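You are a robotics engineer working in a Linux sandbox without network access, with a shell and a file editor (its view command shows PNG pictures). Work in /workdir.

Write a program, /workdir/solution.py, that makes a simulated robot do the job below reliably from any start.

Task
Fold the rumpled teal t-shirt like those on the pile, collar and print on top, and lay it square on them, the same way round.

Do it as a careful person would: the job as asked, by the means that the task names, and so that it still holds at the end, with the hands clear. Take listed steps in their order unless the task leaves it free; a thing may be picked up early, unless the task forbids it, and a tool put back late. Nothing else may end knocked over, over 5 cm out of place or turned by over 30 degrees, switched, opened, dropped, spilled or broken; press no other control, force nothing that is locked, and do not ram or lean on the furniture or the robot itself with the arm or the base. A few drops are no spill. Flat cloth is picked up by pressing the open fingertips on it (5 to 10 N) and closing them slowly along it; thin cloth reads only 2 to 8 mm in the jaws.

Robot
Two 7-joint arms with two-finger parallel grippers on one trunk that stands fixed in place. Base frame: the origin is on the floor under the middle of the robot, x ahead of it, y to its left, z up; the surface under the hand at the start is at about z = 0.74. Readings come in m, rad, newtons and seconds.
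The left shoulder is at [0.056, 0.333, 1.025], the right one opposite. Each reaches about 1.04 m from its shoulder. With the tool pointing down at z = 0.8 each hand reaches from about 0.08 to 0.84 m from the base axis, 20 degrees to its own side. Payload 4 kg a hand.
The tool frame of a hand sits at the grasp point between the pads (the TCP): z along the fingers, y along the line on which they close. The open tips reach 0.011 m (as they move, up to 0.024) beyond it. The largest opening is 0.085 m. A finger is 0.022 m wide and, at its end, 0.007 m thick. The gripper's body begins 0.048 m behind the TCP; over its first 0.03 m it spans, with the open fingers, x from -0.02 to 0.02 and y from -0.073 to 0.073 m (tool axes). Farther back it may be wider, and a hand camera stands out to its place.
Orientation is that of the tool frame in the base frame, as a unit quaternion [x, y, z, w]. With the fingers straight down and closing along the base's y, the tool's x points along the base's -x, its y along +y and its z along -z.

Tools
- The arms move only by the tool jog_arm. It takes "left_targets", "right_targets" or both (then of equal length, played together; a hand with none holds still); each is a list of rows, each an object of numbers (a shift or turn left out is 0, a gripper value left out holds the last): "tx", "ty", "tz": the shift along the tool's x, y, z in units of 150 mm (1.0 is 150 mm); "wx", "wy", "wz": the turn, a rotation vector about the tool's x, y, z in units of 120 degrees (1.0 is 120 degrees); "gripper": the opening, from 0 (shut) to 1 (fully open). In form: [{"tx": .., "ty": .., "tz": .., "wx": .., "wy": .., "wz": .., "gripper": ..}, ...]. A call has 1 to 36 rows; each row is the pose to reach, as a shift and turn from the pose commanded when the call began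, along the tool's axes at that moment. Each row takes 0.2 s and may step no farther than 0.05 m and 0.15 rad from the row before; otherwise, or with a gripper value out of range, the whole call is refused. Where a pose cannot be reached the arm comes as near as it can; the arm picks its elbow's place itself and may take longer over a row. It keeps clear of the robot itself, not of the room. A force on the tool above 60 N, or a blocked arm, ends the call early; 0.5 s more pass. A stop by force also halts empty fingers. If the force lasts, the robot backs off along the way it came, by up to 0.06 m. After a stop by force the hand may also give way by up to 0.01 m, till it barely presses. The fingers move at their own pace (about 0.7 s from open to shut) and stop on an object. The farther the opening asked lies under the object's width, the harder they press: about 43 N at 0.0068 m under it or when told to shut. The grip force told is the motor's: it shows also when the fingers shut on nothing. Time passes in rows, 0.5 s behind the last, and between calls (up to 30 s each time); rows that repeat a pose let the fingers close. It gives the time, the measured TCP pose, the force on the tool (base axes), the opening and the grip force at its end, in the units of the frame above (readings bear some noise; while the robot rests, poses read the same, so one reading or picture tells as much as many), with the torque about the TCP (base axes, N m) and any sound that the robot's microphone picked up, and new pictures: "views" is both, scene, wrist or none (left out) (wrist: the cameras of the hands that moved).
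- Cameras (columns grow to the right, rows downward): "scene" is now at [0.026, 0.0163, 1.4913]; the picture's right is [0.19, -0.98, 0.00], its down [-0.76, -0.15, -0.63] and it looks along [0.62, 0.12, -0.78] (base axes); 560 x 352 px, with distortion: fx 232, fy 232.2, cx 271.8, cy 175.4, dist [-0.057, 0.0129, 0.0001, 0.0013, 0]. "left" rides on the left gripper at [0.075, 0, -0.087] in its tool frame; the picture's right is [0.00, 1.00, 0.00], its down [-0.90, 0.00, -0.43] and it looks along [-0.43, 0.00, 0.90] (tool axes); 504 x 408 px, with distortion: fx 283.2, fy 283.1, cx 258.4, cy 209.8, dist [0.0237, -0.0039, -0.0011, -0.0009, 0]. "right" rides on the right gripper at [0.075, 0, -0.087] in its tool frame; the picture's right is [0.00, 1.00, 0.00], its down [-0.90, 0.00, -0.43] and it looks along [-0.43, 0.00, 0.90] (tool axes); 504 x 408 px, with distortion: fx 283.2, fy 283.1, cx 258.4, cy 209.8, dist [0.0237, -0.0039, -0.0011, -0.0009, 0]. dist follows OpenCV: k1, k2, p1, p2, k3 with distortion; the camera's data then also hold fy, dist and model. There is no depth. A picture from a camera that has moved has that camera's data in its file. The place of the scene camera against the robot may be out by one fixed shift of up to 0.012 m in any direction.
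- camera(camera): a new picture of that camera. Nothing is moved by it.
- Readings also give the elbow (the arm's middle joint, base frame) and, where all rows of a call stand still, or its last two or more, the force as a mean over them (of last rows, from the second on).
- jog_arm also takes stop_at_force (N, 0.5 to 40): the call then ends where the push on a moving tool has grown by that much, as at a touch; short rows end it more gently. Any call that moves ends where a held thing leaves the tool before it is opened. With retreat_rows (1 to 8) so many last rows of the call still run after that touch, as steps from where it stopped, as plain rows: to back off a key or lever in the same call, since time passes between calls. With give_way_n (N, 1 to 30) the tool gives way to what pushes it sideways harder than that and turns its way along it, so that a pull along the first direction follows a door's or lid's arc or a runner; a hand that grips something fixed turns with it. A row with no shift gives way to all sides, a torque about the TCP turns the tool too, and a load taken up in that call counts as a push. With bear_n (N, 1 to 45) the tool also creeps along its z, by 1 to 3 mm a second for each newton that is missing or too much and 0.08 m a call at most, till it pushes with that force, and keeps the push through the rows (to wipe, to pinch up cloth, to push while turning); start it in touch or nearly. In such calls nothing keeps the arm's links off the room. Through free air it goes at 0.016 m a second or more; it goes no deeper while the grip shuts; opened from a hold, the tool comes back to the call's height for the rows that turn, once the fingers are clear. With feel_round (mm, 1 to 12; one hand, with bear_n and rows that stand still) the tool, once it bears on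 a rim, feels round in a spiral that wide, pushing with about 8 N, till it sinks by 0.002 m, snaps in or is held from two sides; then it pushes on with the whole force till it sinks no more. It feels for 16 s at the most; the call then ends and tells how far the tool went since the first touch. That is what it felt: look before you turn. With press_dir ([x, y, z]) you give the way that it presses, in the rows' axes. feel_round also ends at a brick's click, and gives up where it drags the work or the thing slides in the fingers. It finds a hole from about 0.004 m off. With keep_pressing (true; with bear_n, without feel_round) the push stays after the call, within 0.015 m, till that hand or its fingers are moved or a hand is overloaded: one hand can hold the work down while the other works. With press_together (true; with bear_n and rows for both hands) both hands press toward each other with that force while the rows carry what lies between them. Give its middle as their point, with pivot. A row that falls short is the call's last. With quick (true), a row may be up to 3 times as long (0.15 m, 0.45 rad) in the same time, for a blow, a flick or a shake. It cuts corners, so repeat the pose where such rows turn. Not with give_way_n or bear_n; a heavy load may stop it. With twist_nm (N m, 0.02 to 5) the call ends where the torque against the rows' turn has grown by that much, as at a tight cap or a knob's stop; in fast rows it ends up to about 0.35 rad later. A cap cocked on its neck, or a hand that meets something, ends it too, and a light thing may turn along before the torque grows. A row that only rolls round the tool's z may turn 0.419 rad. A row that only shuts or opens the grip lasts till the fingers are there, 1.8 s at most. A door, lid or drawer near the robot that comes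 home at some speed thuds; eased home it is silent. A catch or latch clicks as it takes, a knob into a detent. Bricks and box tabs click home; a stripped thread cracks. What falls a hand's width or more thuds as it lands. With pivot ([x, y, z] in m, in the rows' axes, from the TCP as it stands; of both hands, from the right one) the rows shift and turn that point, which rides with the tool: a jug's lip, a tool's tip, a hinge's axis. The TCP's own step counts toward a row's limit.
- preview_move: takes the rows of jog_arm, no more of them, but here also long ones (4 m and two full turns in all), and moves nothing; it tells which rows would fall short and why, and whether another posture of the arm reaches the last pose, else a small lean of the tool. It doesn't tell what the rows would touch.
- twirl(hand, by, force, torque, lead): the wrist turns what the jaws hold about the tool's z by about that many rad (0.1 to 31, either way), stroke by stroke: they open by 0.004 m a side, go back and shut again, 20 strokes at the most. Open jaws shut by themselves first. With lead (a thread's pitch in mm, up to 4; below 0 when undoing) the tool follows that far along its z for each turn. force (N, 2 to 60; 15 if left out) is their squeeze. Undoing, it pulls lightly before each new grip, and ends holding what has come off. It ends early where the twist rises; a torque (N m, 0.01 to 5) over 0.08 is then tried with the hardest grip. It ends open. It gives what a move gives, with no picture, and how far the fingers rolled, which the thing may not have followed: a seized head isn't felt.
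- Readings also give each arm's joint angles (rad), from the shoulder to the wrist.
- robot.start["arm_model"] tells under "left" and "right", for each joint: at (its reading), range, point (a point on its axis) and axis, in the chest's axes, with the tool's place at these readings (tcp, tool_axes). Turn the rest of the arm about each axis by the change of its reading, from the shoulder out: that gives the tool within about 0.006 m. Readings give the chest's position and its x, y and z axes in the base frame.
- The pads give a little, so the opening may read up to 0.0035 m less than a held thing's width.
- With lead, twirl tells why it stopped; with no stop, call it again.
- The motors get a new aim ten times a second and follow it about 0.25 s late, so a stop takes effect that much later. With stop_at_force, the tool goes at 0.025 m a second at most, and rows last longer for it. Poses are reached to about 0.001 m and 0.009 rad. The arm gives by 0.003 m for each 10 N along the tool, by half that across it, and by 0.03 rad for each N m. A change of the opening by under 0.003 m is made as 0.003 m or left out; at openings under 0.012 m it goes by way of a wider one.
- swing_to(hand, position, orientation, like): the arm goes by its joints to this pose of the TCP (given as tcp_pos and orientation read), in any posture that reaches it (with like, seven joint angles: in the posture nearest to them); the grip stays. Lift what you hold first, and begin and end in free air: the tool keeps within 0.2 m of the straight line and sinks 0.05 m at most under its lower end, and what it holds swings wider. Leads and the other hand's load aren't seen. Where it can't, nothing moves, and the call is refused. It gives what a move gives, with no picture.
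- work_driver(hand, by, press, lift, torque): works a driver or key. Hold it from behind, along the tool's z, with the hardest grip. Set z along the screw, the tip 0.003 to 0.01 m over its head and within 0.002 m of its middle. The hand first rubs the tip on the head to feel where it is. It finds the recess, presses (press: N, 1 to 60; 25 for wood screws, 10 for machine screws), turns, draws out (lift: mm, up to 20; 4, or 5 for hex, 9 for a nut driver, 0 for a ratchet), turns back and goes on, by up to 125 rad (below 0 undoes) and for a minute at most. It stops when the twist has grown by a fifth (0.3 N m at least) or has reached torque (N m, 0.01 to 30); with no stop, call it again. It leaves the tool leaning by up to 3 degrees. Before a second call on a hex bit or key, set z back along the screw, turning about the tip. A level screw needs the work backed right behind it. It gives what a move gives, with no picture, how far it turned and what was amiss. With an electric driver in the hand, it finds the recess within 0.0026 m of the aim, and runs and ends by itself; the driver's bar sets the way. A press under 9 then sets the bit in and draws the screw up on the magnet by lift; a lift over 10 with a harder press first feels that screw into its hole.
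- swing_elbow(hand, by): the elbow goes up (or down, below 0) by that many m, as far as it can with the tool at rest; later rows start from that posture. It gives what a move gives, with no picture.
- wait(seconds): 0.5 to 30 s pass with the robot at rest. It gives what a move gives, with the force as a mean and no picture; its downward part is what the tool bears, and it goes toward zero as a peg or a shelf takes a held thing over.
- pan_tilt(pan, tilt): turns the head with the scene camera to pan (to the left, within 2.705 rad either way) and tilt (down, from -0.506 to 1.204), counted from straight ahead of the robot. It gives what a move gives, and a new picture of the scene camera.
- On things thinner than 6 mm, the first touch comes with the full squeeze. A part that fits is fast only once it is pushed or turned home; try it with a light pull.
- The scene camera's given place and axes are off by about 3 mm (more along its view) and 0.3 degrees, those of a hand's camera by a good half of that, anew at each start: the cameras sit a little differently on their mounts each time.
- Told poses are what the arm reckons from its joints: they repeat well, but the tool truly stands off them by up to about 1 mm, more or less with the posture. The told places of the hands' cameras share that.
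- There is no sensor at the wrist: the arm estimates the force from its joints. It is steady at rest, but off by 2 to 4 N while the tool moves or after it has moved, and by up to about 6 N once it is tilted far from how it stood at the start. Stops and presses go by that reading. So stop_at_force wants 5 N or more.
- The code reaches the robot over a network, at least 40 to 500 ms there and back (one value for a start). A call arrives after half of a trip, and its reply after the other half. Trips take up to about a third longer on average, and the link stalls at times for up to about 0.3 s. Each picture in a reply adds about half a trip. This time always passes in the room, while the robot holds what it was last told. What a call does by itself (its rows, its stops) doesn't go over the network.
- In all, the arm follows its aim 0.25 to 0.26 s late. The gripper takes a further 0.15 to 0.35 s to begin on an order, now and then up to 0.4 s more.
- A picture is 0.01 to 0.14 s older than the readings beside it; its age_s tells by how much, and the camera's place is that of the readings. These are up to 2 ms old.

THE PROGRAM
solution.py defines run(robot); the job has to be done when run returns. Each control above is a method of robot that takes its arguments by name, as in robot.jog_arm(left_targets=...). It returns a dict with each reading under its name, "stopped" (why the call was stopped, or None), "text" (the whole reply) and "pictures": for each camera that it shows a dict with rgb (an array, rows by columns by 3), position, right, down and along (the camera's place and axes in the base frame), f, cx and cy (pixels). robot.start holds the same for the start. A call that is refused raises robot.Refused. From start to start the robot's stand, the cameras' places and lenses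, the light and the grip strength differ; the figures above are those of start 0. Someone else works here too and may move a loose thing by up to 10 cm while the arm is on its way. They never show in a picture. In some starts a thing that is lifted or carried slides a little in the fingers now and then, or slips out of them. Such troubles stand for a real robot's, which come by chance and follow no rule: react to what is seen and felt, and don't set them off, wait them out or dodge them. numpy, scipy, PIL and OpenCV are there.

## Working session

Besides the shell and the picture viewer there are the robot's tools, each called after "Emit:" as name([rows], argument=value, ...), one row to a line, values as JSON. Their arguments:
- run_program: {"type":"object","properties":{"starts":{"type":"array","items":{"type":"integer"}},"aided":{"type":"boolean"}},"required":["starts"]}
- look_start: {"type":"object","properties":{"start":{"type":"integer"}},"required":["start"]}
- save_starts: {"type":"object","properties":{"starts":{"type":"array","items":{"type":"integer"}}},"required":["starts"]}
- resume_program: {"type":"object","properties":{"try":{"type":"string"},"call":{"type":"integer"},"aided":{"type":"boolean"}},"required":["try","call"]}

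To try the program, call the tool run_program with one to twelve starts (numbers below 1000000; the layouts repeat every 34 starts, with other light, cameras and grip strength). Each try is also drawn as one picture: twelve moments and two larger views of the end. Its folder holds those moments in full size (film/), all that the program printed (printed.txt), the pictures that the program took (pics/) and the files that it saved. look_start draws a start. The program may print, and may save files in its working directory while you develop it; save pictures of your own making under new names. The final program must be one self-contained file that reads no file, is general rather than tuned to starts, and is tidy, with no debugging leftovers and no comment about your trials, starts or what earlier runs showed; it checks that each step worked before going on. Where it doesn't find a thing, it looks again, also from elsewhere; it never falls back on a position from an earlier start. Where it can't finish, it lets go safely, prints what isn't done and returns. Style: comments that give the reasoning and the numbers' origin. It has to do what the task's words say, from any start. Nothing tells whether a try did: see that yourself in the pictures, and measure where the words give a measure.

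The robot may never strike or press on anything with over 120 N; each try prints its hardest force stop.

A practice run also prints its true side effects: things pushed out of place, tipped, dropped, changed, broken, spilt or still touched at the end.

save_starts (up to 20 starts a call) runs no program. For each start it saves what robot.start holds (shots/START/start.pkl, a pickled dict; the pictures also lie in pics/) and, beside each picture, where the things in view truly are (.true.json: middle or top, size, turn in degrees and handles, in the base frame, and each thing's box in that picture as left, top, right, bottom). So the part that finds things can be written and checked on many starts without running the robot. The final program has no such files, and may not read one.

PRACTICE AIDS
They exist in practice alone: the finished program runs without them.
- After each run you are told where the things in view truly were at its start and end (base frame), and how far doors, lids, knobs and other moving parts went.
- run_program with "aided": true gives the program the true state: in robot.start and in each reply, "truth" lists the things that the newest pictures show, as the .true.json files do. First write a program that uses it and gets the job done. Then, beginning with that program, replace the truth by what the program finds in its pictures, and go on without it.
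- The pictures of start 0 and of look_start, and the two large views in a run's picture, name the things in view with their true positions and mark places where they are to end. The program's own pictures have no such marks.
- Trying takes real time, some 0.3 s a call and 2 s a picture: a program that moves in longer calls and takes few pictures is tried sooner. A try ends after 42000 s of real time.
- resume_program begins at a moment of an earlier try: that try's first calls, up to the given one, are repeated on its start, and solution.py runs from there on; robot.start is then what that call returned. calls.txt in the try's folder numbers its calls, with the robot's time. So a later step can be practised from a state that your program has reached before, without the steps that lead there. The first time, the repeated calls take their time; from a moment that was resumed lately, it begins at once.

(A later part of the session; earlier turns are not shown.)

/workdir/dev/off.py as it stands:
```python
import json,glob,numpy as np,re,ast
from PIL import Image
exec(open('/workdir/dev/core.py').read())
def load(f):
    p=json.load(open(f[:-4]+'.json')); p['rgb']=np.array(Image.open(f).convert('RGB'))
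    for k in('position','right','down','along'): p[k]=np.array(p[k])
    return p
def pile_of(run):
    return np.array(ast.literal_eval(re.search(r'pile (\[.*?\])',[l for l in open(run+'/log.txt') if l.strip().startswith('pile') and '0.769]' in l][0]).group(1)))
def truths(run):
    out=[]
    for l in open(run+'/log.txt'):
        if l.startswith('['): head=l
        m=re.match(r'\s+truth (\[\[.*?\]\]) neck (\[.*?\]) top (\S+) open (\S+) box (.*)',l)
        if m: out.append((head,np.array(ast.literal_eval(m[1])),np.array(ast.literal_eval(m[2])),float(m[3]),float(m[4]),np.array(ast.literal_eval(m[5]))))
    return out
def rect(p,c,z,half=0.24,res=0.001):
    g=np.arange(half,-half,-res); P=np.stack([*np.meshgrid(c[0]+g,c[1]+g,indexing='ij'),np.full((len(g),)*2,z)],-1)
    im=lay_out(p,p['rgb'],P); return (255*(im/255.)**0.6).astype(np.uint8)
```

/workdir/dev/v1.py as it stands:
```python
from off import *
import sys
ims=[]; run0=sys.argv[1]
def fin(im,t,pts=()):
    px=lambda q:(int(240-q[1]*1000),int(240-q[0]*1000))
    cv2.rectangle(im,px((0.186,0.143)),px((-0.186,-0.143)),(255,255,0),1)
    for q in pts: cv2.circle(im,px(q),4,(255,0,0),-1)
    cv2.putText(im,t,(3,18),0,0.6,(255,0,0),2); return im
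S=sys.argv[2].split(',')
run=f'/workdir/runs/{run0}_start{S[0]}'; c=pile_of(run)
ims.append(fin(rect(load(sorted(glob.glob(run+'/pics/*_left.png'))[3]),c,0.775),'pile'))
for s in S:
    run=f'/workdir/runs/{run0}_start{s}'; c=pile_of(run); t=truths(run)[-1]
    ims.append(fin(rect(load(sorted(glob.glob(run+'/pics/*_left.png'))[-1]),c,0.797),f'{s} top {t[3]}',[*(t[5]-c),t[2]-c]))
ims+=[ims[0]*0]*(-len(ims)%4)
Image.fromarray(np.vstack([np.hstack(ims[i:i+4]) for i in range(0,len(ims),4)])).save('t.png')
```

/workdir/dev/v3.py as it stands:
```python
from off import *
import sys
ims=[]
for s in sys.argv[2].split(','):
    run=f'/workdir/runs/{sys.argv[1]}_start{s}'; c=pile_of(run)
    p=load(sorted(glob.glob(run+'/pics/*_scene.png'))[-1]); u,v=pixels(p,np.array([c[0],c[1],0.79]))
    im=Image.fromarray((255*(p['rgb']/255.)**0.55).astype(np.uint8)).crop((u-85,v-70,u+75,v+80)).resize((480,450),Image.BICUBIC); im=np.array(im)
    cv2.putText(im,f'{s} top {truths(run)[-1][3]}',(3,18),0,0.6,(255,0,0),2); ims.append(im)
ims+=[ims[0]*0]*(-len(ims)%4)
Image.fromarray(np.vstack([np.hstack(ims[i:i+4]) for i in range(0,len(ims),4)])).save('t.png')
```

```bash
cd /workdir; ls runs | tail -30; ls runs/013_start16 runs/013_start16/film; cat runs/013_start16/log.txt | head -120
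```

```text
011_start14
011_start15
011_start16
011_start17
011_start18
011_start19
011_start20
011_start21
011_start22
011_start23
011_start24
011_start25
012_start0
012_start1
012_start2
012_start24
012_start3
012_start4
013_start14
013_start16
013_start26
013_start27
013_start28
013_start29
013_start30
013_start31
013_start32
013_start33
013_start34
013_start35
runs/013_start16:
calls.txt
film
film.png
log.txt
n00_pile.png
n01_flat.png
n02_chest.png
n03_chest.png
n04_corner.png
n05_toward.png
n06_corner.png
n07_toward.png
n08_toward.png
n09_corner.png
n10_hang.png
n11_flat.png
n12_flat.png
n13_half.png
n14_pile.png
n15_half.png
n16_end.png
n17_end.png
pics
printed.txt
solution.py

runs/013_start16/film:
00_0s.png
01_29s.png
02_56s.png
03_97s.png
04_123s.png
05_149s.png
06_171s.png
07_190s.png
08_205s.png
09_216s.png
10_228s.png
11_235s.png
[8.2|26] L[0.48, 0.3, 1.02] F[-1, 1, 1] o85.3 R[0.496, -0.223, 1.016] F[-1, -1, 1] o85.3 
      q [0.03, 0.29, -0.06, 1.56, 0.02, 1.29, -0.08] [-0.43, 0.59, -1.14, 1.46, 0.53, 1.43, 2.42]
      truth [[0.461, 0.157, 0.742], [0.526, 0.034, 0.741], [0.398, 0.042, 0.743], [0.53, 0.126, 0.741]] neck [0.591, -0.092, 0.749] top 0.881 open 0.13 box [[0.412, -0.03, 0.771], [0.598, -0.088, 0.742], [0.615, 0.083, 0.751], [0.458, 0.158, 0.753]]
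      pile [0.453, 0.466, 0.769] -89.0
      pile [0.459, 0.473, 0.75] -91.0
[16.2|52] L[0.48, 0.3, 1.02] F[-1, 1, 0] o85.3 R[0.48, -0.3, 1.02] F[-1, 1, 1] o85.3 
      q [0.03, 0.29, -0.06, 1.56, 0.02, 1.29, -0.08] [0.03, 0.29, -0.05, 1.56, 0.02, 1.29, -0.08]
      truth [[0.461, 0.157, 0.742], [0.526, 0.034, 0.741], [0.398, 0.042, 0.743], [0.53, 0.126, 0.741]] neck [0.591, -0.092, 0.749] top 0.881 open 0.13 box [[0.412, -0.03, 0.771], [0.598, -0.088, 0.742], [0.615, 0.083, 0.751], [0.458, 0.158, 0.753]]
[17.5|57] L[0.48, 0.3, 1.02] F[-1, 1, 0] o85.3 R[0.48, -0.3, 1.02] F[-1, 1, 1] o85.3 
      q [0.03, 0.29, -0.06, 1.56, 0.02, 1.29, -0.08] [0.03, 0.29, -0.05, 1.56, 0.02, 1.29, -0.08]
      truth [[0.461, 0.157, 0.742], [0.526, 0.034, 0.741], [0.398, 0.042, 0.743], [0.53, 0.126, 0.741]] neck [0.591, -0.092, 0.749] top 0.881 open 0.13 box [[0.412, -0.03, 0.771], [0.598, -0.088, 0.742], [0.615, 0.083, 0.751], [0.458, 0.158, 0.753]]
[20.0|65] L[0.7, 0.199, 1.2] F[-2, 2, 1] o45.7 R[0.42, -0.42, 1.04] F[0, 1, 2] o44.6 
      q [0.18, 0.59, -0.04, 0.56, 0.03, 1.58, -0.21] [-0.21, 0.15, 0.05, 1.64, -0.01, 1.35, 0.26]
      truth [[0.461, 0.157, 0.742], [0.526, 0.034, 0.741], [0.398, 0.042, 0.743], [0.53, 0.126, 0.741]] neck [0.591, -0.092, 0.749] top 0.881 open 0.13 box [[0.412, -0.03, 0.771], [0.598, -0.088, 0.742], [0.615, 0.083, 0.751], [0.458, 0.158, 0.753]]
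[22.9|75] L[0.7, 0.2, 1.2] F[-1, 2, 2] o45.7 R[0.402, -0.28, 0.759] F[-1, 0, 2] o44.6 
      q [0.18, 0.58, -0.04, 0.57, 0.03, 1.57, -0.21] [0.11, 0.56, -0.04, 2.18, 0.06, 0.4, -0.19]
      truth [[0.461, 0.157, 0.742], [0.526, 0.034, 0.741], [0.398, 0.042, 0.743], [0.53, 0.126, 0.741]] neck [0.591, -0.092, 0.749] top 0.881 open 0.13 box [[0.412, -0.03, 0.771], [0.598, -0.088, 0.742], [0.615, 0.083, 0.751], [0.458, 0.158, 0.753]]
[25.1|83] L[0.7, 0.2, 1.2] F[-2, 2, 2] o45.7 R[0.403, -0.28, 0.739] F[-1, 0, 3] o44.6 stopped in row 6 (right hand): the force on the tool changed by as much as was asked; the commanded pose now lies on the row's line, as far along as the tool got
      q [0.18, 0.58, -0.04, 0.57, 0.03, 1.57, -0.21] [0.11, 0.62, -0.04, 2.19, 0.06, 0.33, -0.2]
      truth [[0.461, 0.157, 0.742], [0.526, 0.034, 0.741], [0.398, 0.042, 0.743], [0.53, 0.126, 0.741]] neck [0.591, -0.092, 0.749] top 0.881 open 0.13 box [[0.412, -0.03, 0.771], [0.598, -0.088, 0.742], [0.615, 0.083, 0.751], [0.458, 0.158, 0.753]]
[26.7|89] L[0.7, 0.2, 1.2] F[-1, 2, 2] o45.7 R[0.402, -0.28, 0.84] F[-1, 1, 1] o44.6 
      q [0.18, 0.58, -0.04, 0.57, 0.03, 1.57, -0.21] [0.09, 0.37, -0.06, 2.1, 0.03, 0.67, -0.18]
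      truth [[0.461, 0.157, 0.742], [0.526, 0.034, 0.741], [0.398, 0.042, 0.743], [0.53, 0.126, 0.741]] neck [0.591, -0.092, 0.749] top 0.881 open 0.13 box [[0.412, -0.03, 0.771], [0.598, -0.088, 0.742], [0.615, 0.083, 0.751], [0.458, 0.158, 0.753]]
[28.9|98] L[0.446, 0.293, 1.2] F[0, 1, 3] o0.0 R[0.42, -0.42, 1.04] F[0, 0, 2] o44.6 
      q [0.06, 0.19, -0.04, 1.08, 0.0, 1.85, -0.1] [-0.22, 0.15, 0.04, 1.64, -0.01, 1.35, 0.25]
      truth [[0.461, 0.157, 0.742], [0.526, 0.034, 0.741], [0.398, 0.042, 0.743], [0.53, 0.126, 0.741]] neck [0.591, -0.092, 0.749] top 0.881 open 0.13 box [[0.412, -0.03, 0.771], [0.598, -0.088, 0.742], [0.615, 0.083, 0.751], [0.458, 0.158, 0.753]]
[30.9|109] L[0.436, 0.465, 1.199] F[0, 1, 2] o0.0 R[0.42, -0.419, 1.039] F[0, -1, 2] o44.6 
      q [-0.28, 0.21, 0.11, 1.05, -0.03, 1.85, 0.38] [-0.22, 0.16, 0.04, 1.64, -0.01, 1.35, 0.25]
      truth [[0.461, 0.157, 0.742], [0.526, 0.034, 0.741], [0.398, 0.042, 0.743], [0.53, 0.126, 0.741]] neck [0.591, -0.092, 0.749] top 0.881 open 0.13 box [[0.412, -0.03, 0.771], [0.598, -0.088, 0.742], [0.615, 0.083, 0.751], [0.458, 0.158, 0.753]]
[34.7|125] L[0.414, 0.506, 1.199] F[1, 0, 1] o0.0 R[0.42, -0.419, 1.039] F[0, -1, 2] o44.6 
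      q [-0.22, 0.2, 0.35, 1.07, -0.08, 1.85, -1.04] [-0.22, 0.16, 0.04, 1.64, -0.01, 1.35, 0.25]
      truth [[0.461, 0.157, 0.742], [0.526, 0.034, 0.741], [0.398, 0.042, 0.743], [0.53, 0.126, 0.741]] neck [0.591, -0.092, 0.749] top 0.881 open 0.13 box [[0.412, -0.03, 0.771], [0.598, -0.088, 0.742], [0.615, 0.083, 0.751], [0.458, 0.158, 0.753]]
[38.4|138] L[0.42, 0.419, 1.04] F[1, 1, 2] o45.4 R[0.42, -0.42, 1.039] F[-1, 0, 1] o44.6 
      q [-0.18, 0.15, 0.08, 1.64, -0.01, 1.35, 0.26] [-0.22, 0.16, 0.04, 1.64, -0.01, 1.35, 0.25]
      truth [[0.461, 0.157, 0.742], [0.526, 0.034, 0.741], [0.398, 0.042, 0.743], [0.53, 0.126, 0.741]] neck [0.591, -0.092, 0.749] top 0.881 open 0.13 box [[0.412, -0.03, 0.771], [0.598, -0.088, 0.742], [0.615, 0.083, 0.751], [0.458, 0.158, 0.753]]
[41.9|150] L[0.419, 0.419, 1.039] F[0, 1, 0] o45.4 R[0.597, -0.054, 0.954] F[-1, -1, 2] o44.6 
      q [-0.18, 0.15, 0.08, 1.65, -0.01, 1.35, 0.26] [0.55, 0.78, 0.18, 0.93, -0.12, 1.46, -1.4]
      truth [[0.461, 0.157, 0.742], [0.526, 0.034, 0.741], [0.398, 0.042, 0.743], [0.53, 0.126, 0.741]] neck [0.591, -0.092, 0.749] top 0.881 open 0.13 box [[0.412, -0.03, 0.771], [0.598, -0.088, 0.742], [0.615, 0.083, 0.751], [0.458, 0.158, 0.753]]
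      fresh 0.0000
[43.8|157] L[0.419, 0.419, 1.039] F[-1, 1, 0] o45.4 R[0.571, -0.059, 0.864] F[0, 0, 2] o44.6 
      q [-0.18, 0.15, 0.08, 1.65, -0.01, 1.35, 0.26] [0.57, 0.77, 0.17, 1.23, -0.13, 1.15, -1.39]
      truth [[0.461, 0.157, 0.742], [0.526, 0.034, 0.741], [0.398, 0.042, 0.743], [0.53, 0.126, 0.741]] neck [0.591, -0.092, 0.749] top 0.881 open 0.13 box [[0.412, -0.03, 0.771], [0.598, -0.088, 0.742], [0.615, 0.083, 0.751], [0.458, 0.158, 0.753]]
      fresh 0.0000
[45.5|248] L[0.419, 0.419, 1.039] F[0, 1, 1] o45.4 R[0.578, -0.072, 0.75] F[-1, -1, 13] o46.1 
      q [-0.18, 0.15, 0.08, 1.65, -0.01, 1.35, 0.26] [0.54, 0.92, 0.16, 1.33, -0.16, 0.9, -1.35]
      truth [[0.461, 0.157, 0.742], [0.526, 0.033, 0.741], [0.398, 0.042, 0.744], [0.53, 0.126, 0.741]] neck [0.591, -0.091, 0.749] top 0.878 open 0.13 box [[0.412, -0.031, 0.771], [0.598, -0.089, 0.742], [0.615, 0.083, 0.751], [0.457, 0.158, 0.752]]
[48.8|619] L[0.419, 0.419, 1.039] F[0, 1, 1] o45.4 R[0.579, -0.073, 0.752] F[-1, -1, 9] o8.3 
      q [-0.18, 0.15, 0.08, 1.65, -0.01, 1.35, 0.26] [0.54, 0.91, 0.15, 1.33, -0.16, 0.9, -1.34]
      truth [[0.461, 0.157, 0.742], [0.526, 0.033, 0.741], [0.398, 0.041, 0.744], [0.53, 0.126, 0.741]] neck [0.595, -0.089, 0.748] top 0.878 open 0.13 box [[0.416, -0.039, 0.767], [0.601, -0.087, 0.742], [0.616, 0.085, 0.751], [0.457, 0.158, 0.752]]
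      fresh 0.0000
[56.3|1103] L[0.419, 0.419, 1.039] F[1, 0, 0] o45.4 R[0.549, -0.303, 1.027] F[-1, 1, 1] o4.3 
      q [-0.18, 0.15, 0.08, 1.65, -0.01, 1.35, 0.26] [0.1, 0.44, 0.07, 1.27, -0.03, 1.43, -0.02]
      truth [[0.555, 0.021, 0.742], [0.5, -0.13, 0.741], [0.569, -0.17, 0.775], [0.425, -0.203, 0.773]] neck [0.573, -0.241, 0.959] top 1.047 open 0.15 box [[0.436, -0.291, 0.787], [0.58, -0.327, 0.757], [0.576, 0.013, 0.746], [0.535, 0.039, 0.742]]
[60.2|1320] L[0.554, 0.01, 0.909] F[-2, 1, 1] o45.4 R[0.549, -0.303, 1.027] F[-1, 0, 2] o4.3 
      q [0.8, 0.78, 0.5, 1.13, -0.36, 1.32, -2.08] [0.1, 0.44, 0.08, 1.27, -0.03, 1.43, -0.02]
      truth [[0.555, 0.021, 0.742], [0.5, -0.131, 0.741], [0.569, -0.171, 0.775], [0.428, -0.206, 0.774]] neck [0.573, -0.243, 0.958] top 1.047 open 0.15 box [[0.436, -0.292, 0.787], [0.58, -0.328, 0.757], [0.584, 0.003, 0.746], [0.535, 0.039, 0.742]]
      fresh 0.0000
[62.3|1438] L[0.541, 0.019, 0.747] F[0, 0, 1] o45.4 R[0.549, -0.303, 1.027] F[-1, 0, 1] o4.3 
      q [0.8, 0.94, 0.43, 1.37, -0.43, 0.93, -2.0] [0.1, 0.44, 0.08, 1.27, -0.03, 1.43, -0.02]
      truth [[0.555, 0.021, 0.742], [0.5, -0.131, 0.741], [0.569, -0.171, 0.775], [0.428, -0.206, 0.774]] neck [0.573, -0.242, 0.958] top 1.047 open 0.15 box [[0.436, -0.292, 0.787], [0.58, -0.328, 0.757], [0.577, 0.015, 0.745], [0.534, 0.039, 0.742]]
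[65.6|1611] L[0.542, 0.018, 0.741] F[0, 0, 9] o3.2 R[0.549, -0.303, 1.027] F[0, 0, 1] o4.3 
      q [0.8, 0.94, 0.43, 1.38, -0.44, 0.91, -2.0] [0.1, 0.44, 0.08, 1.27, -0.03, 1.43, -0.02]
      truth [[0.542, 0.018, 0.741], [0.5, -0.13, 0.741], [0.57, -0.171, 0.775], [0.428, -0.205, 0.774]] neck [0.573, -0.242, 0.958] top 1.047 open 0.14 box [[0.436, -0.291, 0.787], [0.58, -0.328, 0.757], [0.565, 0.005, 0.748], [0.537, 0.038, 0.741]]
      fresh 0.0000
[69.8|1829] L[0.853, 0.032, 1.213] F[-1, 0, -1] o3.2 R[0.741, -0.383, 1.217] F[-1, 2, 1] o4.3 
      q [0.4, 0.73, 0.15, 0.58, -0.15, 0.94, -0.31] [-0.05, 0.56, 0.09, 0.6, -0.06, 1.45, 0.11]
      truth [[0.854, 0.032, 1.212], [0.799, -0.096, 0.812], [0.838, -0.177, 1.029], [0.7, -0.266, 0.917]] neck [0.771, -0.297, 1.179] top 1.235 open 0.15 box [[0.703, -0.384, 1.196], [0.823, -0.365, 0.988], [0.867, 0.037, 1.23], [0.828, 0.034, 1.191]]
[74.3|2073] L[0.872, 0.103, 1.214] F[-2, -2, -1] o3.6 R[0.721, -0.457, 1.218] F[2, 3, 1] o4.3 stopped in row 18 (left hand): the force on the tool changed by as much as was asked; the commanded pose now lies on the row's line, as far along as the tool got
      q [0.31, 0.72, 0.14, 0.6, -0.15, 0.93, -0.22] [-0.16, 0.56, 0.09, 0.58, -0.07, 1.5, 0.22]
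      truth [[0.872, 0.103, 1.214], [0.778, -0.083, 0.863], [0.817, -0.254, 1.035], [0.728, -0.308, 0.931]] neck [0.732, -0.365, 1.225] top 1.237 open 0.15 box [[0.685, -0.444, 1.2], [0.749, -0.472, 1.208], [0.885, 0.108, 1.232], [0.851, 0.106, 1.215]]
[75.3|2121] L[0.868, 0.092, 1.218] F[-1, 1, -1] o3.2 R[0.726, -0.444, 1.219] F[1, 1, 3] o4.3 
      q [0.34, 0.72, 0.16, 0.58, -0.13, 0.95, -0.25] [-0.14, 0.58, 0.1, 0.54, -0.06, 1.52, 0.2]
      truth [[0.869, 0.091, 1.217], [0.784, -0.086, 0.849], [0.818, -0.255, 1.019], [0.725, -0.318, 0.922]] neck [0.74, -0.353, 1.215] top 1.237 open 0.16 box [[0.689, -0.435, 1.201], [0.756, -0.46, 1.2], [0.882, 0.096, 1.236], [0.847, 0.095, 1.219]]
[79.5|2323] L[0.402, 0.217, 0.8] F[0, -2, 2] o3.2 R[0.259, -0.324, 0.801] F[1, 0, 2] o4.3 
      q [0.41, 0.47, 0.11, 2.1, -0.07, 0.57, -0.26] [0.06, 0.33, 0.02, 2.43, 0.02, 0.54, -0.06]
      truth [[0.402, 0.217, 0.799], [0.559, -0.016, 0.742], [0.467, -0.162, 0.778], [0.463, -0.244, 0.741]] neck [0.286, -0.24, 0.813] top 0.82 open 0.38 box [[0.215, -0.307, 0.8], [0.435, -0.324, 0.752], [0.615, -0.003, 0.753], [0.368, 0.217, 0.796]]
[83.2|2518] L[0.403, 0.217, 0.8] F[-1, 2, 1] o3.2 R[0.419, -0.422, 1.041] F[-1, 0, 2] o45.4 
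      q [0.41, 0.47, 0.11, 2.1, -0.07, 0.57, -0.26] [-0.09, 0.15, 0.19, 1.64, -0.02, 1.36, 0.28]
      truth [[0.403, 0.217, 0.799], [0.56, -0.015, 0.742], [0.473, -0.156, 0.778], [0.463, -0.238, 0.741]] neck [0.277, -0.208, 0.79] top 0.817 open 0.41 box [[0.205, -0.291, 0.773], [0.431, -0.317, 0.751], [0.622, -0.004, 0.75], [0.37, 0.219, 0.798]]
[86.6|2680] L[0.403, 0.217, 0.8] F[0, 1, 2] o3.2 R[0.604, -0.005, 0.905] F[-1, -1, 1] o45.4 
      q [0.41, 0.47, 0.11, 2.1, -0.07, 0.57, -0.27] [0.54, 0.89, -0.0, 0.85, 0.02, 1.41, -0.37]
      truth [[0.403, 0.217, 0.799], [0.56, -0.015, 0.742], [0.473, -0.156, 0.778], [0.463, -0.238, 0.741]] neck [0.277, -0.208, 0.79] top 0.817 open 0.41 box [[0.205, -0.291, 0.773], [0.431, -0.317, 0.751], [0.622, -0.004, 0.75], [0.37, 0.219, 0.798]]
      fresh 0.0000
[88.5|2771] L[0.403, 0.217, 0.8] F[0, 0, 2] o3.2 R[0.598, -0.003, 0.747] F[0, 0, 3] o45.4 
      q [0.41, 0.47, 0.11, 2.1, -0.07, 0.57, -0.26] [0.53, 1.03, -0.01, 1.09, 0.01, 1.02, -0.36]
      truth [[0.403, 0.217, 0.799], [0.56, -0.015, 0.742], [0.473, -0.156, 0.778], [0.463, -0.238, 0.741]] neck [0.277, -0.208, 0.79] top 0.817 open 0.41 box [[0.205, -0.291, 0.773], [0.431, -0.317, 0.751], [0.621, -0.006, 0.747], [0.37, 0.219, 0.798]]
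[91.8|2944] L[0.403, 0.217, 0.8] F[-1, 1, 2] o3.2 R[0.599, -0.003, 0.742] F[-1, -1, 8] o2.5 
      q [0.41, 0.47, 0.11, 2.1, -0.07, 0.57, -0.26] [0.54, 1.03, -0.01, 1.09, 0.01, 1.02, -0.37]
      truth [[0.403, 0.217, 0.799], [0.562, -0.005, 0.741], [0.473, -0.155, 0.779], [0.464, -0.237, 0.741]] neck [0.277, -0.208, 0.79] top 0.817 open 0.4 box [[0.205, -0.29, 0.773], [0.431, -0.316, 0.752], [0.616, 0.0, 0.752], [0.37, 0.219, 0.798]]
      fresh 0.0004
== both
[97.1|3187] L[0.62, 0.134, 1.449] F[-1, 2, -1] o3.2 R[0.62, -0.165, 1.444] F[0, 0, 4] o2.5 
      q [0.42, 0.25, 0.13, 0.53, -0.04, 1.44, -0.32] [0.29, 0.22, 0.02, 0.59, -0.02, 1.42, -0.28]
      truth [[0.622, 0.133, 1.449], [0.658, -0.149, 1.393], [0.608, -0.176, 0.874], [0.553, 0.169, 0.898]] neck [0.608, -0.043, 0.787] top 1.467 open 0.15 box [[0.529, 0.163, 0.912], [0.548, -0.249, 0.883], [0.639, -0.19, 1.021], [0.63, 0.196, 0.887]]
[100.2|3339] L[0.62, 0.175, 1.45] F[-1, -2, -2] o3.2 R[0.621, -0.205, 1.443] F[-1, 4, 4] o2.5 stopped in row 11 (left hand): the force on the tool changed by as much as was asked; the commanded pose now lies on the row's line, as far along as the tool got
      q [0.36, 0.24, 0.14, 0.54, -0.04, 1.47, -0.25] [0.23, 0.21, 0.04, 0.59, -0.03, 1.45, -0.2]
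      truth [[0.621, 0.175, 1.449], [0.662, -0.174, 1.4], [0.616, -0.193, 0.875], [0.564, 0.186, 0.897]] neck [0.559, -0.034, 0.806] top 1.468 open 0.15 box [[0.54, 0.19, 0.911], [0.538, -0.245, 0.879], [0.636, -0.216, 1.022], [0.638, 0.197, 0.891]]
[101.2|3393] L[0.621, 0.163, 1.449] F[0, 2, -2] o3.2 R[0.621, -0.192, 1.45] F[-1, 1, 3] o2.5 
      q [0.36, 0.23, 0.13, 0.57, -0.05, 1.44, -0.27] [0.27, 0.22, 0.04, 0.57, -0.0, 1.45, -0.24]
      truth [[0.622, 0.163, 1.449], [0.661, -0.166, 1.405], [0.617, -0.2, 0.88], [0.575, 0.187, 0.895]] neck [0.57, -0.052, 0.802] top 1.469 open 0.15 box [[0.552, 0.19, 0.91], [0.552, -0.266, 0.885], [0.643, -0.212, 1.027], [0.651, 0.193, 0.889]]
[104.0|3550] L[0.933, 0.165, 1.447] F[0, 1, -3] o3.2 R[0.932, -0.196, 1.453] F[1, 2, 5] o2.5 
      q [0.22, 0.66, 0.1, 0.57, -0.13, 0.38, -0.13] [0.16, 0.65, 0.03, 0.57, -0.05, 0.4, -0.13]
      truth [[0.935, 0.165, 1.448], [0.964, -0.159, 1.422], [0.967, -0.187, 0.88], [0.901, 0.188, 0.891]] neck [0.932, -0.046, 0.797] top 1.472 open 0.11 box [[0.876, 0.19, 0.904], [0.942, -0.275, 0.882], [0.955, -0.276, 0.887], [0.976, 0.202, 0.891]]
[109.7|3842] L[0.25, 0.167, 0.765] F[0, -1, 0] o3.2 R[0.256, -0.194, 0.762] F[0, 1, 3] o2.2 
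      q [0.72, 0.45, 0.02, 2.44, -0.01, 0.29, -0.71] [0.61, 0.47, -0.01, 2.43, 0.05, 0.33, -0.68]
      truth [[0.25, 0.167, 0.764], [0.298, -0.175, 0.755], [0.777, -0.174, 0.747], [0.658, 0.185, 0.741]] neck [0.817, -0.034, 0.749] top 0.788 open 0.7 box [[0.217, 0.169, 0.763], [0.237, -0.192, 0.764], [0.775, -0.233, 0.75], [0.74, 0.223, 0.745]]
[115.1|3994] L[0.418, 0.425, 1.042] F[-1, 0, 2] o45.7 R[0.42, -0.425, 1.041] F[-1, -1, 2] o46.1 
      q [0.24, 0.15, 0.58, 1.66, -0.08, 1.35, 0.35] [0.09, 0.14, 0.41, 1.66, -0.06, 1.34, 0.32]
      truth [[0.235, 0.16, 0.757], [0.302, -0.177, 0.756], [0.777, -0.174, 0.747], [0.658, 0.185, 0.741]] neck [0.817, -0.034, 0.749] top 0.788 open 0.7 box [[0.226, 0.175, 0.755], [0.24, -0.2, 0.75], [0.775, -0.233, 0.75], [0.74, 0.223, 0.745]]
== spread
[116.2|3998] L[0.418, 0.425, 1.042] F[-1, 0, 2] o45.7 R[0.42, -0.425, 1.041] F[-1, 0, 2] o46.1 
      q [0.24, 0.15, 0.58, 1.66, -0.08, 1.35, 0.35] [0.09, 0.14, 0.41, 1.66, -0.06, 1.34, 0.32]
      truth [[0.235, 0.16, 0.757], [0.302, -0.177, 0.756], [0.777, -0.174, 0.747], [0.658, 0.185, 0.741]] neck [0.817, -0.034, 0.749] top 0.788 open 0.7 box [[0.226, 0.175, 0.755], [0.24, -0.2, 0.75], [0.775, -0.233, 0.75], [0.74, 0.223, 0.745]]
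[120.1|4012] L[0.563, 0.153, 1.139] F[-1, 0, 0] o45.7 R[0.611, -0.165, 1.142] F[1, 0, 1] o46.1 
      q [0.42, 0.56, 0.2, 0.72, -0.1, 1.84, 1.04] [0.48, 0.65, 0.56, 0.61, -0.36, 1.85, -1.48]
      truth [[0.235, 0.16, 0.757], [0.302, -0.177, 0.756], [0.777, -0.174, 0.747], [0.658, 0.185, 0.741]] neck [0.817, -0.034, 0.749] top 0.788 open 0.7 box [[0.226, 0.175, 0.755], [0.24, -0.2, 0.75], [0.775, -0.233, 0.75], [0.74, 0.223, 0.745]]
[123.2|4023] L[0.513, 0.173, 0.86] F[0, 1, 2] o45.4 R[0.559, -0.191, 0.861] F[0, -1, 3] o46.1 
      q [0.45, 0.57, 0.17, 1.64, -0.1, 0.94, 1.2] [0.61, 0.68, 0.56, 1.52, -0.39, 1.05, -1.41]
      truth [[0.235, 0.16, 0.757], [0.302, -0.177, 0.756], [0.777, -0.174, 0.747], [0.658, 0.185, 0.741]] neck [0.817, -0.034, 0.749] top 0.788 open 0.7 box [[0.226, 0.175, 0.755], [0.24, -0.2, 0.75], [0.775, -0.233, 0.75], [0.74, 0.223, 0.745]]
      fresh 0.0000
```

```bash
cd /workdir/dev; python v1.py 013 16,27,28,33,34,35 && cp t.png t1.png && python v3.py 013 16,27,28,33,34,35; for s in 14 16 26 27 28 29 30 31 32 33 34 35; do echo "=== $s"; cut -c1-200 ../runs/013_start$s/printed.txt; done
```

```text
=== 14
{'GATE': 1.7}
table [0.739, 0.195, -0.36] pile [0.777, 0.397, 0.472, 0.012, 0.356, 0.286, 0.165, 653.0]
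  flat? no w,taper,climb,l-r,stray,below,ang [0.024, 0.197, 0.531, 0.058, 0.041, 0.0, -144.336]
  grip [7.0]
  grip [7.7]
  span 0.495
  grip [6.1]
  apart 0.312
both 96 2962
  span 0.31
UPSET 113 Upset('the left arm fell short') ['spread', 'carry', 'move', 'move', 'play']
UPSET 120 Upset('the left arm fell short') ['move', 'move', 'play']
  flat? no w,taper,climb,l-r,stray,below,ang [0.484, 0.881, -1.331, 0.486, 0.029, 0.0, -6.869]
limit
=== 16
{'GATE': 1.7, 'TOP_OPEN': 0.015}
table [0.739, 0.253, -0.36] pile [0.779, 0.451, 0.473, 0.0, 0.354, 0.281, 0.163, 667.0]
  flat? no w,taper,climb,l-r,stray,below,ang [0.188, 1.283, 0.839, -0.056, 0.029, 0.0, -65.077]
  grip [8.3]
  grip [3.2]
  span 0.55
  grip [2.5]
  apart 0.311
both 92 2944
  span 0.349
spread 115 3994
  flat? ok w,taper,climb,l-r,stray,below,ang [0.397, 0.003, -0.159, 0.009, 0.004, 0.283, 4.532]
  flat? ok w,taper,climb,l-r,stray,below,ang [0.39, -0.011, -0.057, -0.017, 0.003, 0.264, 3.742]
  grip [4.7, 6.5]
  span 0.422
halved 148 4972
  half? ok extra,climb,stray,tops,sides [-0.007, 0.016, 0.002, 0.341, 0.333, 0.246, 0.23]
table [0.739, 0.253, -0.36] pile [0.779, 0.451, 0.471, 0.009, 0.354, 0.281, 0.164, 651.0]
  half? ok extra,climb,stray,tops,sides [-0.007, 0.01, 0.002, 0.35, 0.34, 0.239, 0.231]
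  grip [7.6, 7.9]
stacked 193 6646
square? True far,left,near,right [-0.011, 0.004, 0.009, 0.004] print [-0.001, -0.005, -0.013, 0.948] top 0.836
patted 217 7187
square? True far,left,near,right [-0.008, 0.006, 0.004, 0.004] print [0.0, -0.008, -0.015, 0.914] top 0.828
redo 228 7231
UPSET Missed('the left fingers closed on nothing')
=== 26
{'GATE': 1.7, 'PAT': 0.045, 'TOP_OPEN': 0.035}
table [0.739, 0.19, -0.358] pile [0.773, 0.4, 0.469, 0.0, 0.361, 0.284, 0.167, 632.0]
  flat? no w,taper,climb,l-r,stray,below,ang [0.21, 1.256, 0.916, -0.056, 0.024, 0.0, -40.412]
  grip [8.0]
  grip [6.7]
  span 0.488
  grip [6.0]
  apart 0.266
both 88 2915
UPSET 90 Upset('stopped in row 4 (right hand): the held thing left the tool; the commanded pose is now the measured one') ['spread', 'stretch', 'carry', 'move', 'move', 'play']
  flat? no print
limit
=== 27
{'GATE': 1.7, 'PAT': 0.02, 'TOP_OPEN': 0.015}
table [0.739, 0.198, -0.353] pile [0.773, 0.402, 0.47, 0.0, 0.356, 0.286, 0.164, 650.0]
  flat? no w,taper,climb,l-r,stray,below,ang [0.232, 1.247, 1.079, -0.064, 0.02, 0.0, -44.111]
  grip [7.2]
  grip [7.2]
  span 0.555
  grip [2.4]
  apart 0.338
both 91 2870
  span 0.388
spread 111 3809
  flat? ok w,taper,climb,l-r,stray,below,ang [0.449, 0.038, -0.037, -0.016, 0.002, 0.28, -1.088]
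  flat? ok w,taper,climb,l-r,stray,below,ang [0.448, 0.036, -0.066, -0.016, 0.002, 0.281, -1.023]
  grip [6.4, 7.2]
  span 0.43
halved 140 4732
  half? ok extra,climb,stray,tops,sides [0.01, 0.002, 0.002, 0.329, 0.323, 0.249, 0.242]
table [0.739, 0.198, -0.353] pile [0.773, 0.402, 0.471, 0.011, 0.356, 0.284, 0.165, 658.0]
  half? ok extra,climb,stray,tops,sides [0.008, 0.005, 0.001, 0.333, 0.322, 0.243, 0.241]
  grip [8.0, 8.4]
stacked 182 6208
square? True far,left,near,right [-0.003, 0.001, 0.013, -0.002] print [0.015, -0.008, 0.015, 1.005] top 0.835
patted 204 6753
square? True far,left,near,right [-0.001, 0.004, 0.008, -0.002] print [0.015, -0.005, 0.008, 0.989] top 0.829
redo 214 6812
UPSET Missed('the left fingers closed on nothing')
=== 28
{'GATE': 1.7, 'LINE': -0.025}
table [0.74, 0.203, -0.36] pile [0.77, 0.407, 0.47, 0.0, 0.361, 0.286, 0.166, 626.0]
  flat? no print
  grip [7.0]
  grip [5.9]
  span 0.517
  grip [2.7]
  apart 0.308
both 106 3652
  span 0.332
spread 130 4748
  flat? ok w,taper,climb,l-r,stray,below,ang [0.421, 0.095, -0.244, -0.041, 0.002, 0.288, -4.014]
  flat? ok w,taper,climb,l-r,stray,below,ang [0.422, 0.089, -0.287, -0.057, 0.001, 0.275, -4.594]
  grip [3.9, 4.3]
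  span 0.43
halved 166 5927
  half? ok extra,climb,stray,tops,sides [-0.013, 0.116, 0.009, 0.324, 0.294, 0.267, 0.239]
table [0.74, 0.203, -0.36] pile [0.77, 0.407, 0.47, 0.0, 0.361, 0.286, 0.166, 643.0]
  half? ok extra,climb,stray,tops,sides [-0.011, 0.125, 0.009, 0.322, 0.292, 0.263, 0.236]
  grip [6.6, 8.2]
stacked 214 7293
square? False far,left,near,right [-0.008, -0.003, 0.017, 0.012] print [0.007, -0.004, 0.211, 0.871] top 0.834
patted 243 7911
square? False far,left,near,right [-0.008, -0.001, 0.017, 0.009] print [0.006, -0.002, 0.205, 0.843] top 0.826
redo 256 7955
  grip [5.1]
  hangs [0.801, 0.781, 1.069, 1.129] neck 1.279 open 0.0016
hung 271 8295
=== 29
{'GATE': 1.7, 'LINE': -0.025, 'PAT': 0.045, 'TOP_OPEN': 0.015}
table [0.74, 0.188, -0.363] pile [0.776, 0.399, 0.469, 0.0, 0.359, 0.284, 0.167, 607.0]
  flat? no w,taper,climb,l-r,stray,below,ang [0.02, 0.19, 0.159, 0.056, 0.07, 0.0, -153.173]
  grip [7.6]
  grip [6.8]
  span 0.51
  grip [3.6]
  span 0.583
  grip [4.4]
  span 0.508
  grip [5.2]
  apart 0.137
both 150 6175
  span 0.129
spread 170 6974
  flat? no print
limit
=== 30
{'GATE': 1.7, 'LINE': 0.005, 'TOP_OPEN': 0.035}
table [0.74, 0.193, -0.365] pile [0.772, 0.401, 0.468, 0.0, 0.359, 0.286, 0.166, 603.0]
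  flat? no w,taper,climb,l-r,stray,below,ang [0.146, 1.265, -0.049, 0.137, 0.035, 0.0, -101.621]
  grip [8.8]
  grip [8.0]
  span 0.506
  grip [4.8]
  apart 0.279
both 94 3175
  span 0.274
UPSET 108 Upset('the right arm fell short') ['spread', 'carry', 'move', 'move', 'play']
UPSET 114 Upset('the left arm fell short') ['move', 'move', 'play']
  flat? no w,taper,climb,l-r,stray,below,ang [2.61, -0.206, -12.513, 0.19, 0.021, 0.0, -70.63]
limit
=== 31
{'GATE': 1.7, 'LEAN': 0.9, 'END': 0.025}
table [0.74, 0.193, -0.35] pile [0.77, 0.402, 0.471, 0.0, 0.356, 0.284, 0.165, 653.0]
  flat? no w,taper,climb,l-r,stray,below,ang [0.025, 0.232, 0.309, 0.019, 0.055, 0.0, 179.032]
  grip [7.6]
  grip [7.6]
  span 0.471
  grip [5.2]
  apart 0.36
both 95 3333
  span 0.463
spread 119 4801
  flat? no w,taper,climb,l-r,stray,below,ang [0.296, 1.2, 0.295, -0.041, 0.035, 0.0, 55.365]
limit
=== 32
{'GATE': 1.7, 'LEAN': 0.5, 'END': 0.015, 'TOP_OPEN': 0.015}
table [0.739, 0.188, -0.363] pile [0.771, 0.4, 0.47, 0.011, 0.36, 0.289, 0.168, 612.0]
  flat? no w,taper,climb,l-r,stray,below,ang [0.098, 0.721, 0.061, 0.233, 0.037, 0.0, -123.833]
  grip [7.6]
  grip [6.4]
  span 0.511
  grip [3.6]
  apart 0.295
both 94 3035
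  span 0.324
UPSET 110 Upset('the left arm fell short') ['spread', 'carry', 'move', 'move', 'play']
UPSET 115 Upset('the left arm fell short') ['move', 'move', 'play']
  flat? no w,taper,climb,l-r,stray,below,ang [0.584, 0.676, -2.008, 0.406, 0.012, 0.0, -15.75]
limit
=== 33
{'GATE': 1.7, 'PAT': 0.02}
table [0.74, 0.188, -0.36] pile [0.774, 0.399, 0.47, 0.0, 0.359, 0.286, 0.164, 728.0]
  flat? no w,taper,climb,l-r,stray,below,ang [0.178, 1.25, 0.791, -0.049, 0.024, 0.0, -55.965]
  grip [8.0]
  grip [4.1]
  span 0.566
  grip [6.0]
  apart 0.307
both 89 3086
  span 0.372
spread 110 4112
  flat? ok w,taper,climb,l-r,stray,below,ang [0.392, 0.031, 0.018, -0.008, 0.002, 0.281, 0.895]
  flat? ok w,taper,climb,l-r,stray,below,ang [0.394, 0.045, 0.026, -0.019, 0.002, 0.28, 1.283]
  grip [6.9, 7.1]
  span 0.43
halved 140 5081
  half? ok extra,climb,stray,tops,sides [-0.005, -0.088, 0.002, 0.324, 0.328, 0.23, 0.235]
table [0.74, 0.188, -0.36] pile [0.774, 0.397, 0.471, 0.0, 0.356, 0.284, 0.164, 703.0]
  half? ok extra,climb,stray,tops,sides [-0.002, -0.098, 0.004, 0.337, 0.337, 0.233, 0.241]
  grip [8.0, 8.4]
stacked 180 6455
square? True far,left,near,right [-0.008, 0.007, 0.014, 0.002] print [0.001, 0.0, -0.101, 1.007] top 0.83
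patted 202 6942
square? True far,left,near,right [-0.006, 0.009, 0.007, 0.002] print [-0.0, 0.002, -0.102, 0.969] top 0.817
redo 213 6989
UPSET Missed('the left fingers closed on nothing')
=== 34
{'GATE': 1.7, 'PAT': 0.06}
table [0.74, 0.305, -0.263] pile [0.768, 0.502, 0.569, 0.0, 0.361, 0.289, 0.162, 892.0]
  flat? no w,taper,climb,l-r,stray,below,ang [0.11, 0.935, -0.665, 0.001, 0.025, 0.0, 174.502]
  grip [7.2]
  grip [2.7]
  span 0.551
  grip [3.3]
  apart 0.398
both 98 3294
  span 0.44
spread 122 4496
  flat? ok w,taper,climb,l-r,stray,below,ang [0.455, 0.019, 0.151, 0.046, 0.002, 0.212, -1.652]
  flat? ok w,taper,climb,l-r,stray,below,ang [0.451, 0.012, 0.102, 0.042, 0.003, 0.194, -2.519]
  grip [6.0, 2.4]
  span 0.434
halved 155 5624
  half? ok extra,climb,stray,tops,sides [-0.002, 0.048, 0.003, 0.317, 0.317, 0.231, 0.248]
table [0.74, 0.305, -0.263] pile [0.768, 0.501, 0.567, 0.0, 0.359, 0.286, 0.162, 893.0]
  half? ok extra,climb,stray,tops,sides [0.001, 0.046, 0.002, 0.315, 0.322, 0.23, 0.247]
  grip [7.2, 8.1]
stacked 196 6797
square? True far,left,near,right [-0.003, 0.002, 0.012, 0.007] print [-0.005, -0.003, -0.059, 0.87] top 0.827
patted 220 7338
square? True far,left,near,right [-0.003, 0.002, 0.009, 0.004] print [-0.005, -0.002, -0.074, 0.84] top 0.819
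redo 231 7381
  grip [2.1]
  hangs [0.793, 0.801, 1.14, 1.082] neck 1.299 open 0.0021
hung 244 7680
=== 35
{'GATE': 1.7, 'TOP_OPEN': 0.035}
table [0.739, 0.248, -0.355] pile [0.773, 0.451, 0.471, 0.0, 0.354, 0.284, 0.163, 748.0]
  flat? no w,taper,climb,l-r,stray,below,ang [0.22, 1.265, 1.259, -0.044, 0.027, 0.0, -73.534]
  grip [7.9]
  grip [3.5]
  span 0.568
  grip [4.4]
  apart 0.313
both 97 3009
  span 0.351
spread 120 4266
  flat? ok w,taper,climb,l-r,stray,below,ang [0.413, -0.058, -0.12, 0.039, 0.005, 0.24, -1.954]
  flat? ok w,taper,climb,l-r,stray,below,ang [0.416, -0.065, -0.068, 0.039, 0.005, 0.234, -1.855]
  grip [4.0, 5.3]
  span 0.426
halved 153 5515
  half? ok extra,climb,stray,tops,sides [0.008, 0.069, 0.006, 0.314, 0.321, 0.263, 0.199]
table [0.739, 0.248, -0.355] pile [0.773, 0.453, 0.471, 0.0, 0.356, 0.284, 0.163, 732.0]
  half? ok extra,climb,stray,tops,sides [0.01, 0.051, 0.005, 0.306, 0.324, 0.27, 0.205]
  grip [8.4, 7.3]
stacked 198 6888
square? True far,left,near,right [0.002, -0.003, 0.019, 0.019] print [-0.001, 0.007, -0.073, 0.98] top 0.828
patted 226 7527
square? True far,left,near,right [-0.003, -0.001, 0.017, 0.017] print [-0.001, 0.012, -0.052, 0.933] top 0.821
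redo 238 7573
  grip [2.9]
  hangs [0.801, 0.84, 1.149, 1.078] neck 1.37 open 0.0024
hung 251 7927
```

View /workdir/dev/t1.png

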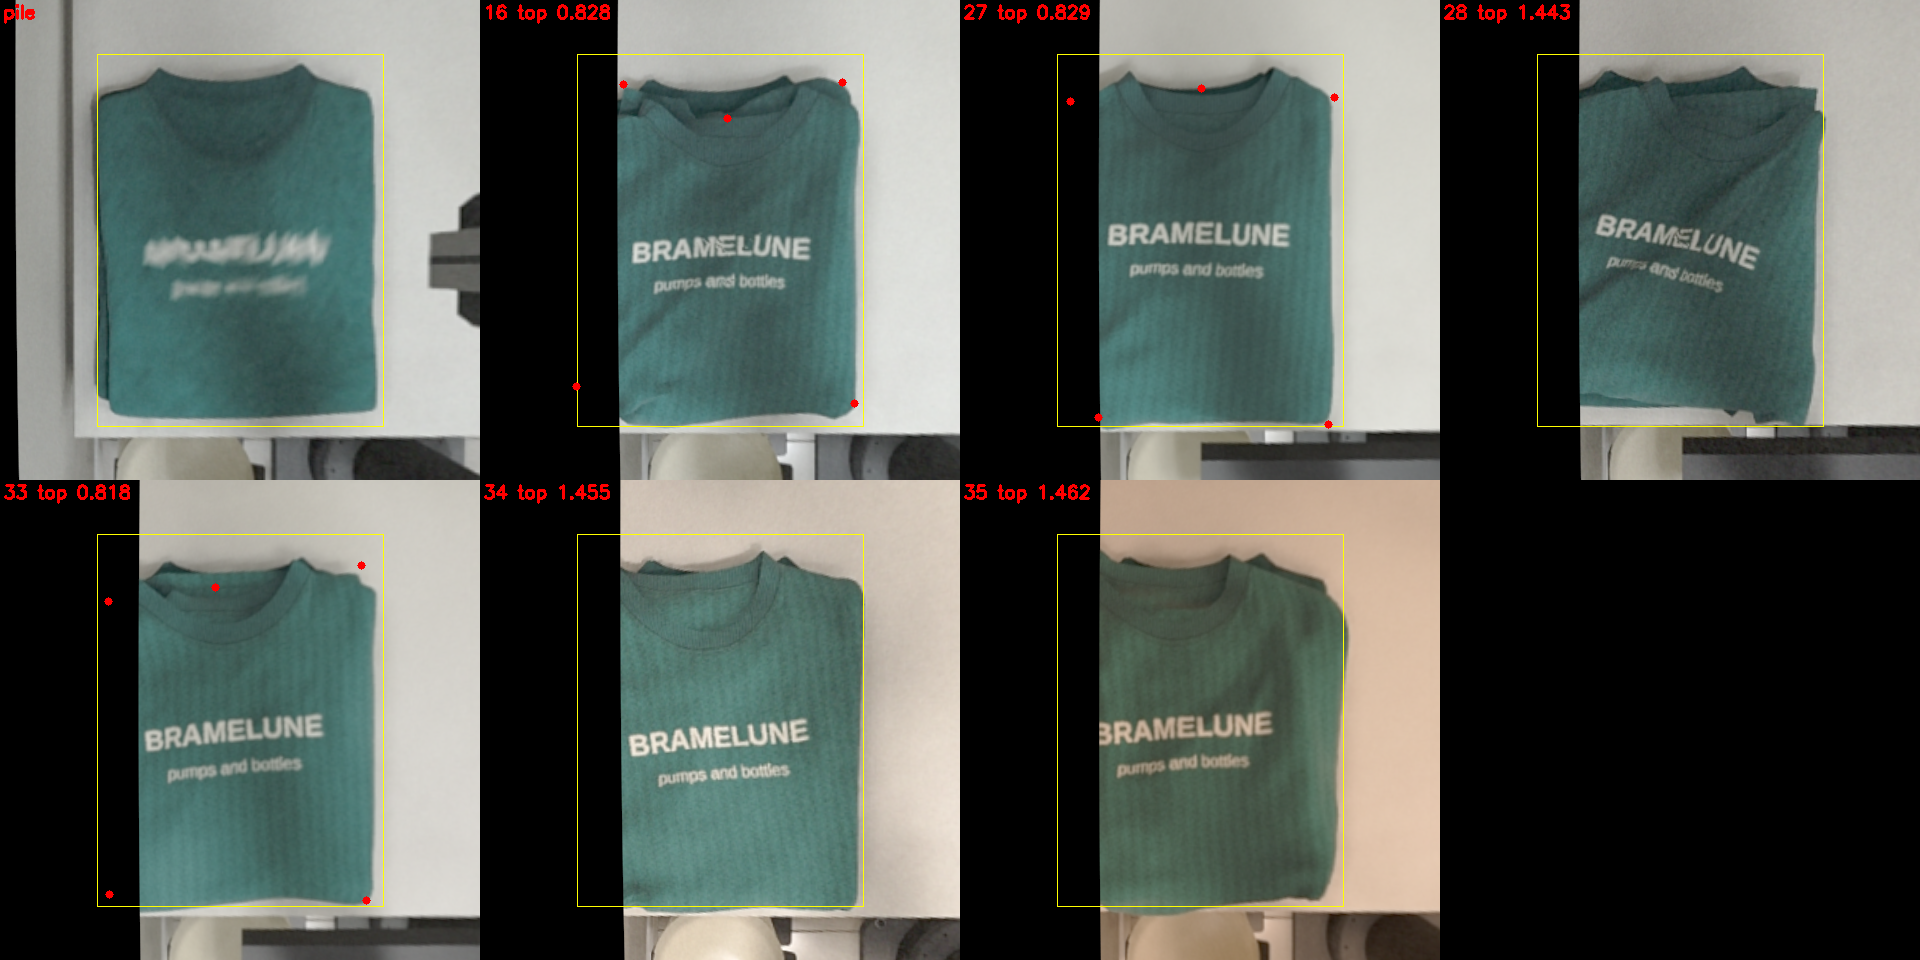

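```bash
cd /workdir/dev; cat off.py | head -40; sed -i 's/_left.png.))\[-1\])/_left.png'"'"'))[int(sys.argv[3]) if len(sys.argv)>3 else -1])/' v1.py; cat v1.py | tail -6; ls ../runs/013_start16/pics | tail -12; ls ../runs/013_start34/pics | tail -12
```

```text
import json,glob,numpy as np,re,ast
from PIL import Image
exec(open('/workdir/dev/core.py').read())
def load(f):
    p=json.load(open(f[:-4]+'.json')); p['rgb']=np.array(Image.open(f).convert('RGB'))
    for k in('position','right','down','along'): p[k]=np.array(p[k])
    return p
def pile_of(run):
    return np.array(ast.literal_eval(re.search(r'pile (\[.*?\])',[l for l in open(run+'/log.txt') if l.strip().startswith('pile') and '0.769]' in l][0]).group(1)))
def truths(run):
    out=[]
    for l in open(run+'/log.txt'):
        if l.startswith('['): head=l
        m=re.match(r'\s+truth (\[\[.*?\]\]) neck (\[.*?\]) top (\S+) open (\S+) box (.*)',l)
        if m: out.append((head,np.array(ast.literal_eval(m[1])),np.array(ast.literal_eval(m[2])),float(m[3]),float(m[4]),np.array(ast.literal_eval(m[5]))))
    return out
def rect(p,c,z,half=0.24,res=0.001):
    g=np.arange(half,-half,-res); P=np.stack([*np.meshgrid(c[0]+g,c[1]+g,indexing='ij'),np.full((len(g),)*2,z)],-1)
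    im=lay_out(p,p['rgb'],P); return (255*(im/255.)**0.6).astype(np.uint8)
ims.append(fin(rect(load(sorted(glob.glob(run+'/pics/*_left.png'))[3]),c,0.775),'pile'))
for s in S:
    run=f'/workdir/runs/{run0}_start{s}'; c=pile_of(run); t=truths(run)[-1]
    ims.append(fin(rect(load(sorted(glob.glob(run+'/pics/*_left.png'))[int(sys.argv[3]) if len(sys.argv)>3 else -1]),c,0.797),f'{s} top {t[3]}',[*(t[5]-c),t[2]-c]))
ims+=[ims[0]*0]*(-len(ims)%4)
Image.fromarray(np.vstack([np.hstack(ims[i:i+4]) for i in range(0,len(ims),4)])).save('t.png')
070_right.json
070_right.png
070_scene.json
070_scene.png
071_scene.json
071_scene.png
072_scene.json
072_scene.png
073_scene.json
073_scene.png
074_scene.json
074_scene.png
071_scene.json
071_scene.png
072_scene.json
072_scene.png
073_scene.json
073_scene.png
074_scene.json
074_scene.png
075_scene.json
075_scene.png
076_scene.json
076_scene.png
```

```bash
cd /workdir/dev; python v3.py 013 16,27,28,33,34,35; python - <<'E'
import re
s=open('v1.py').read()
s=s.replace("t=truths(run)[-1]","t=[a for a in truths(run) if a[3]<0.9][-1]")
open('v1.py','w').write(s)
E
python v1.py 013 16,27,28,33,34,35 -2
```

```text
(no output)
```

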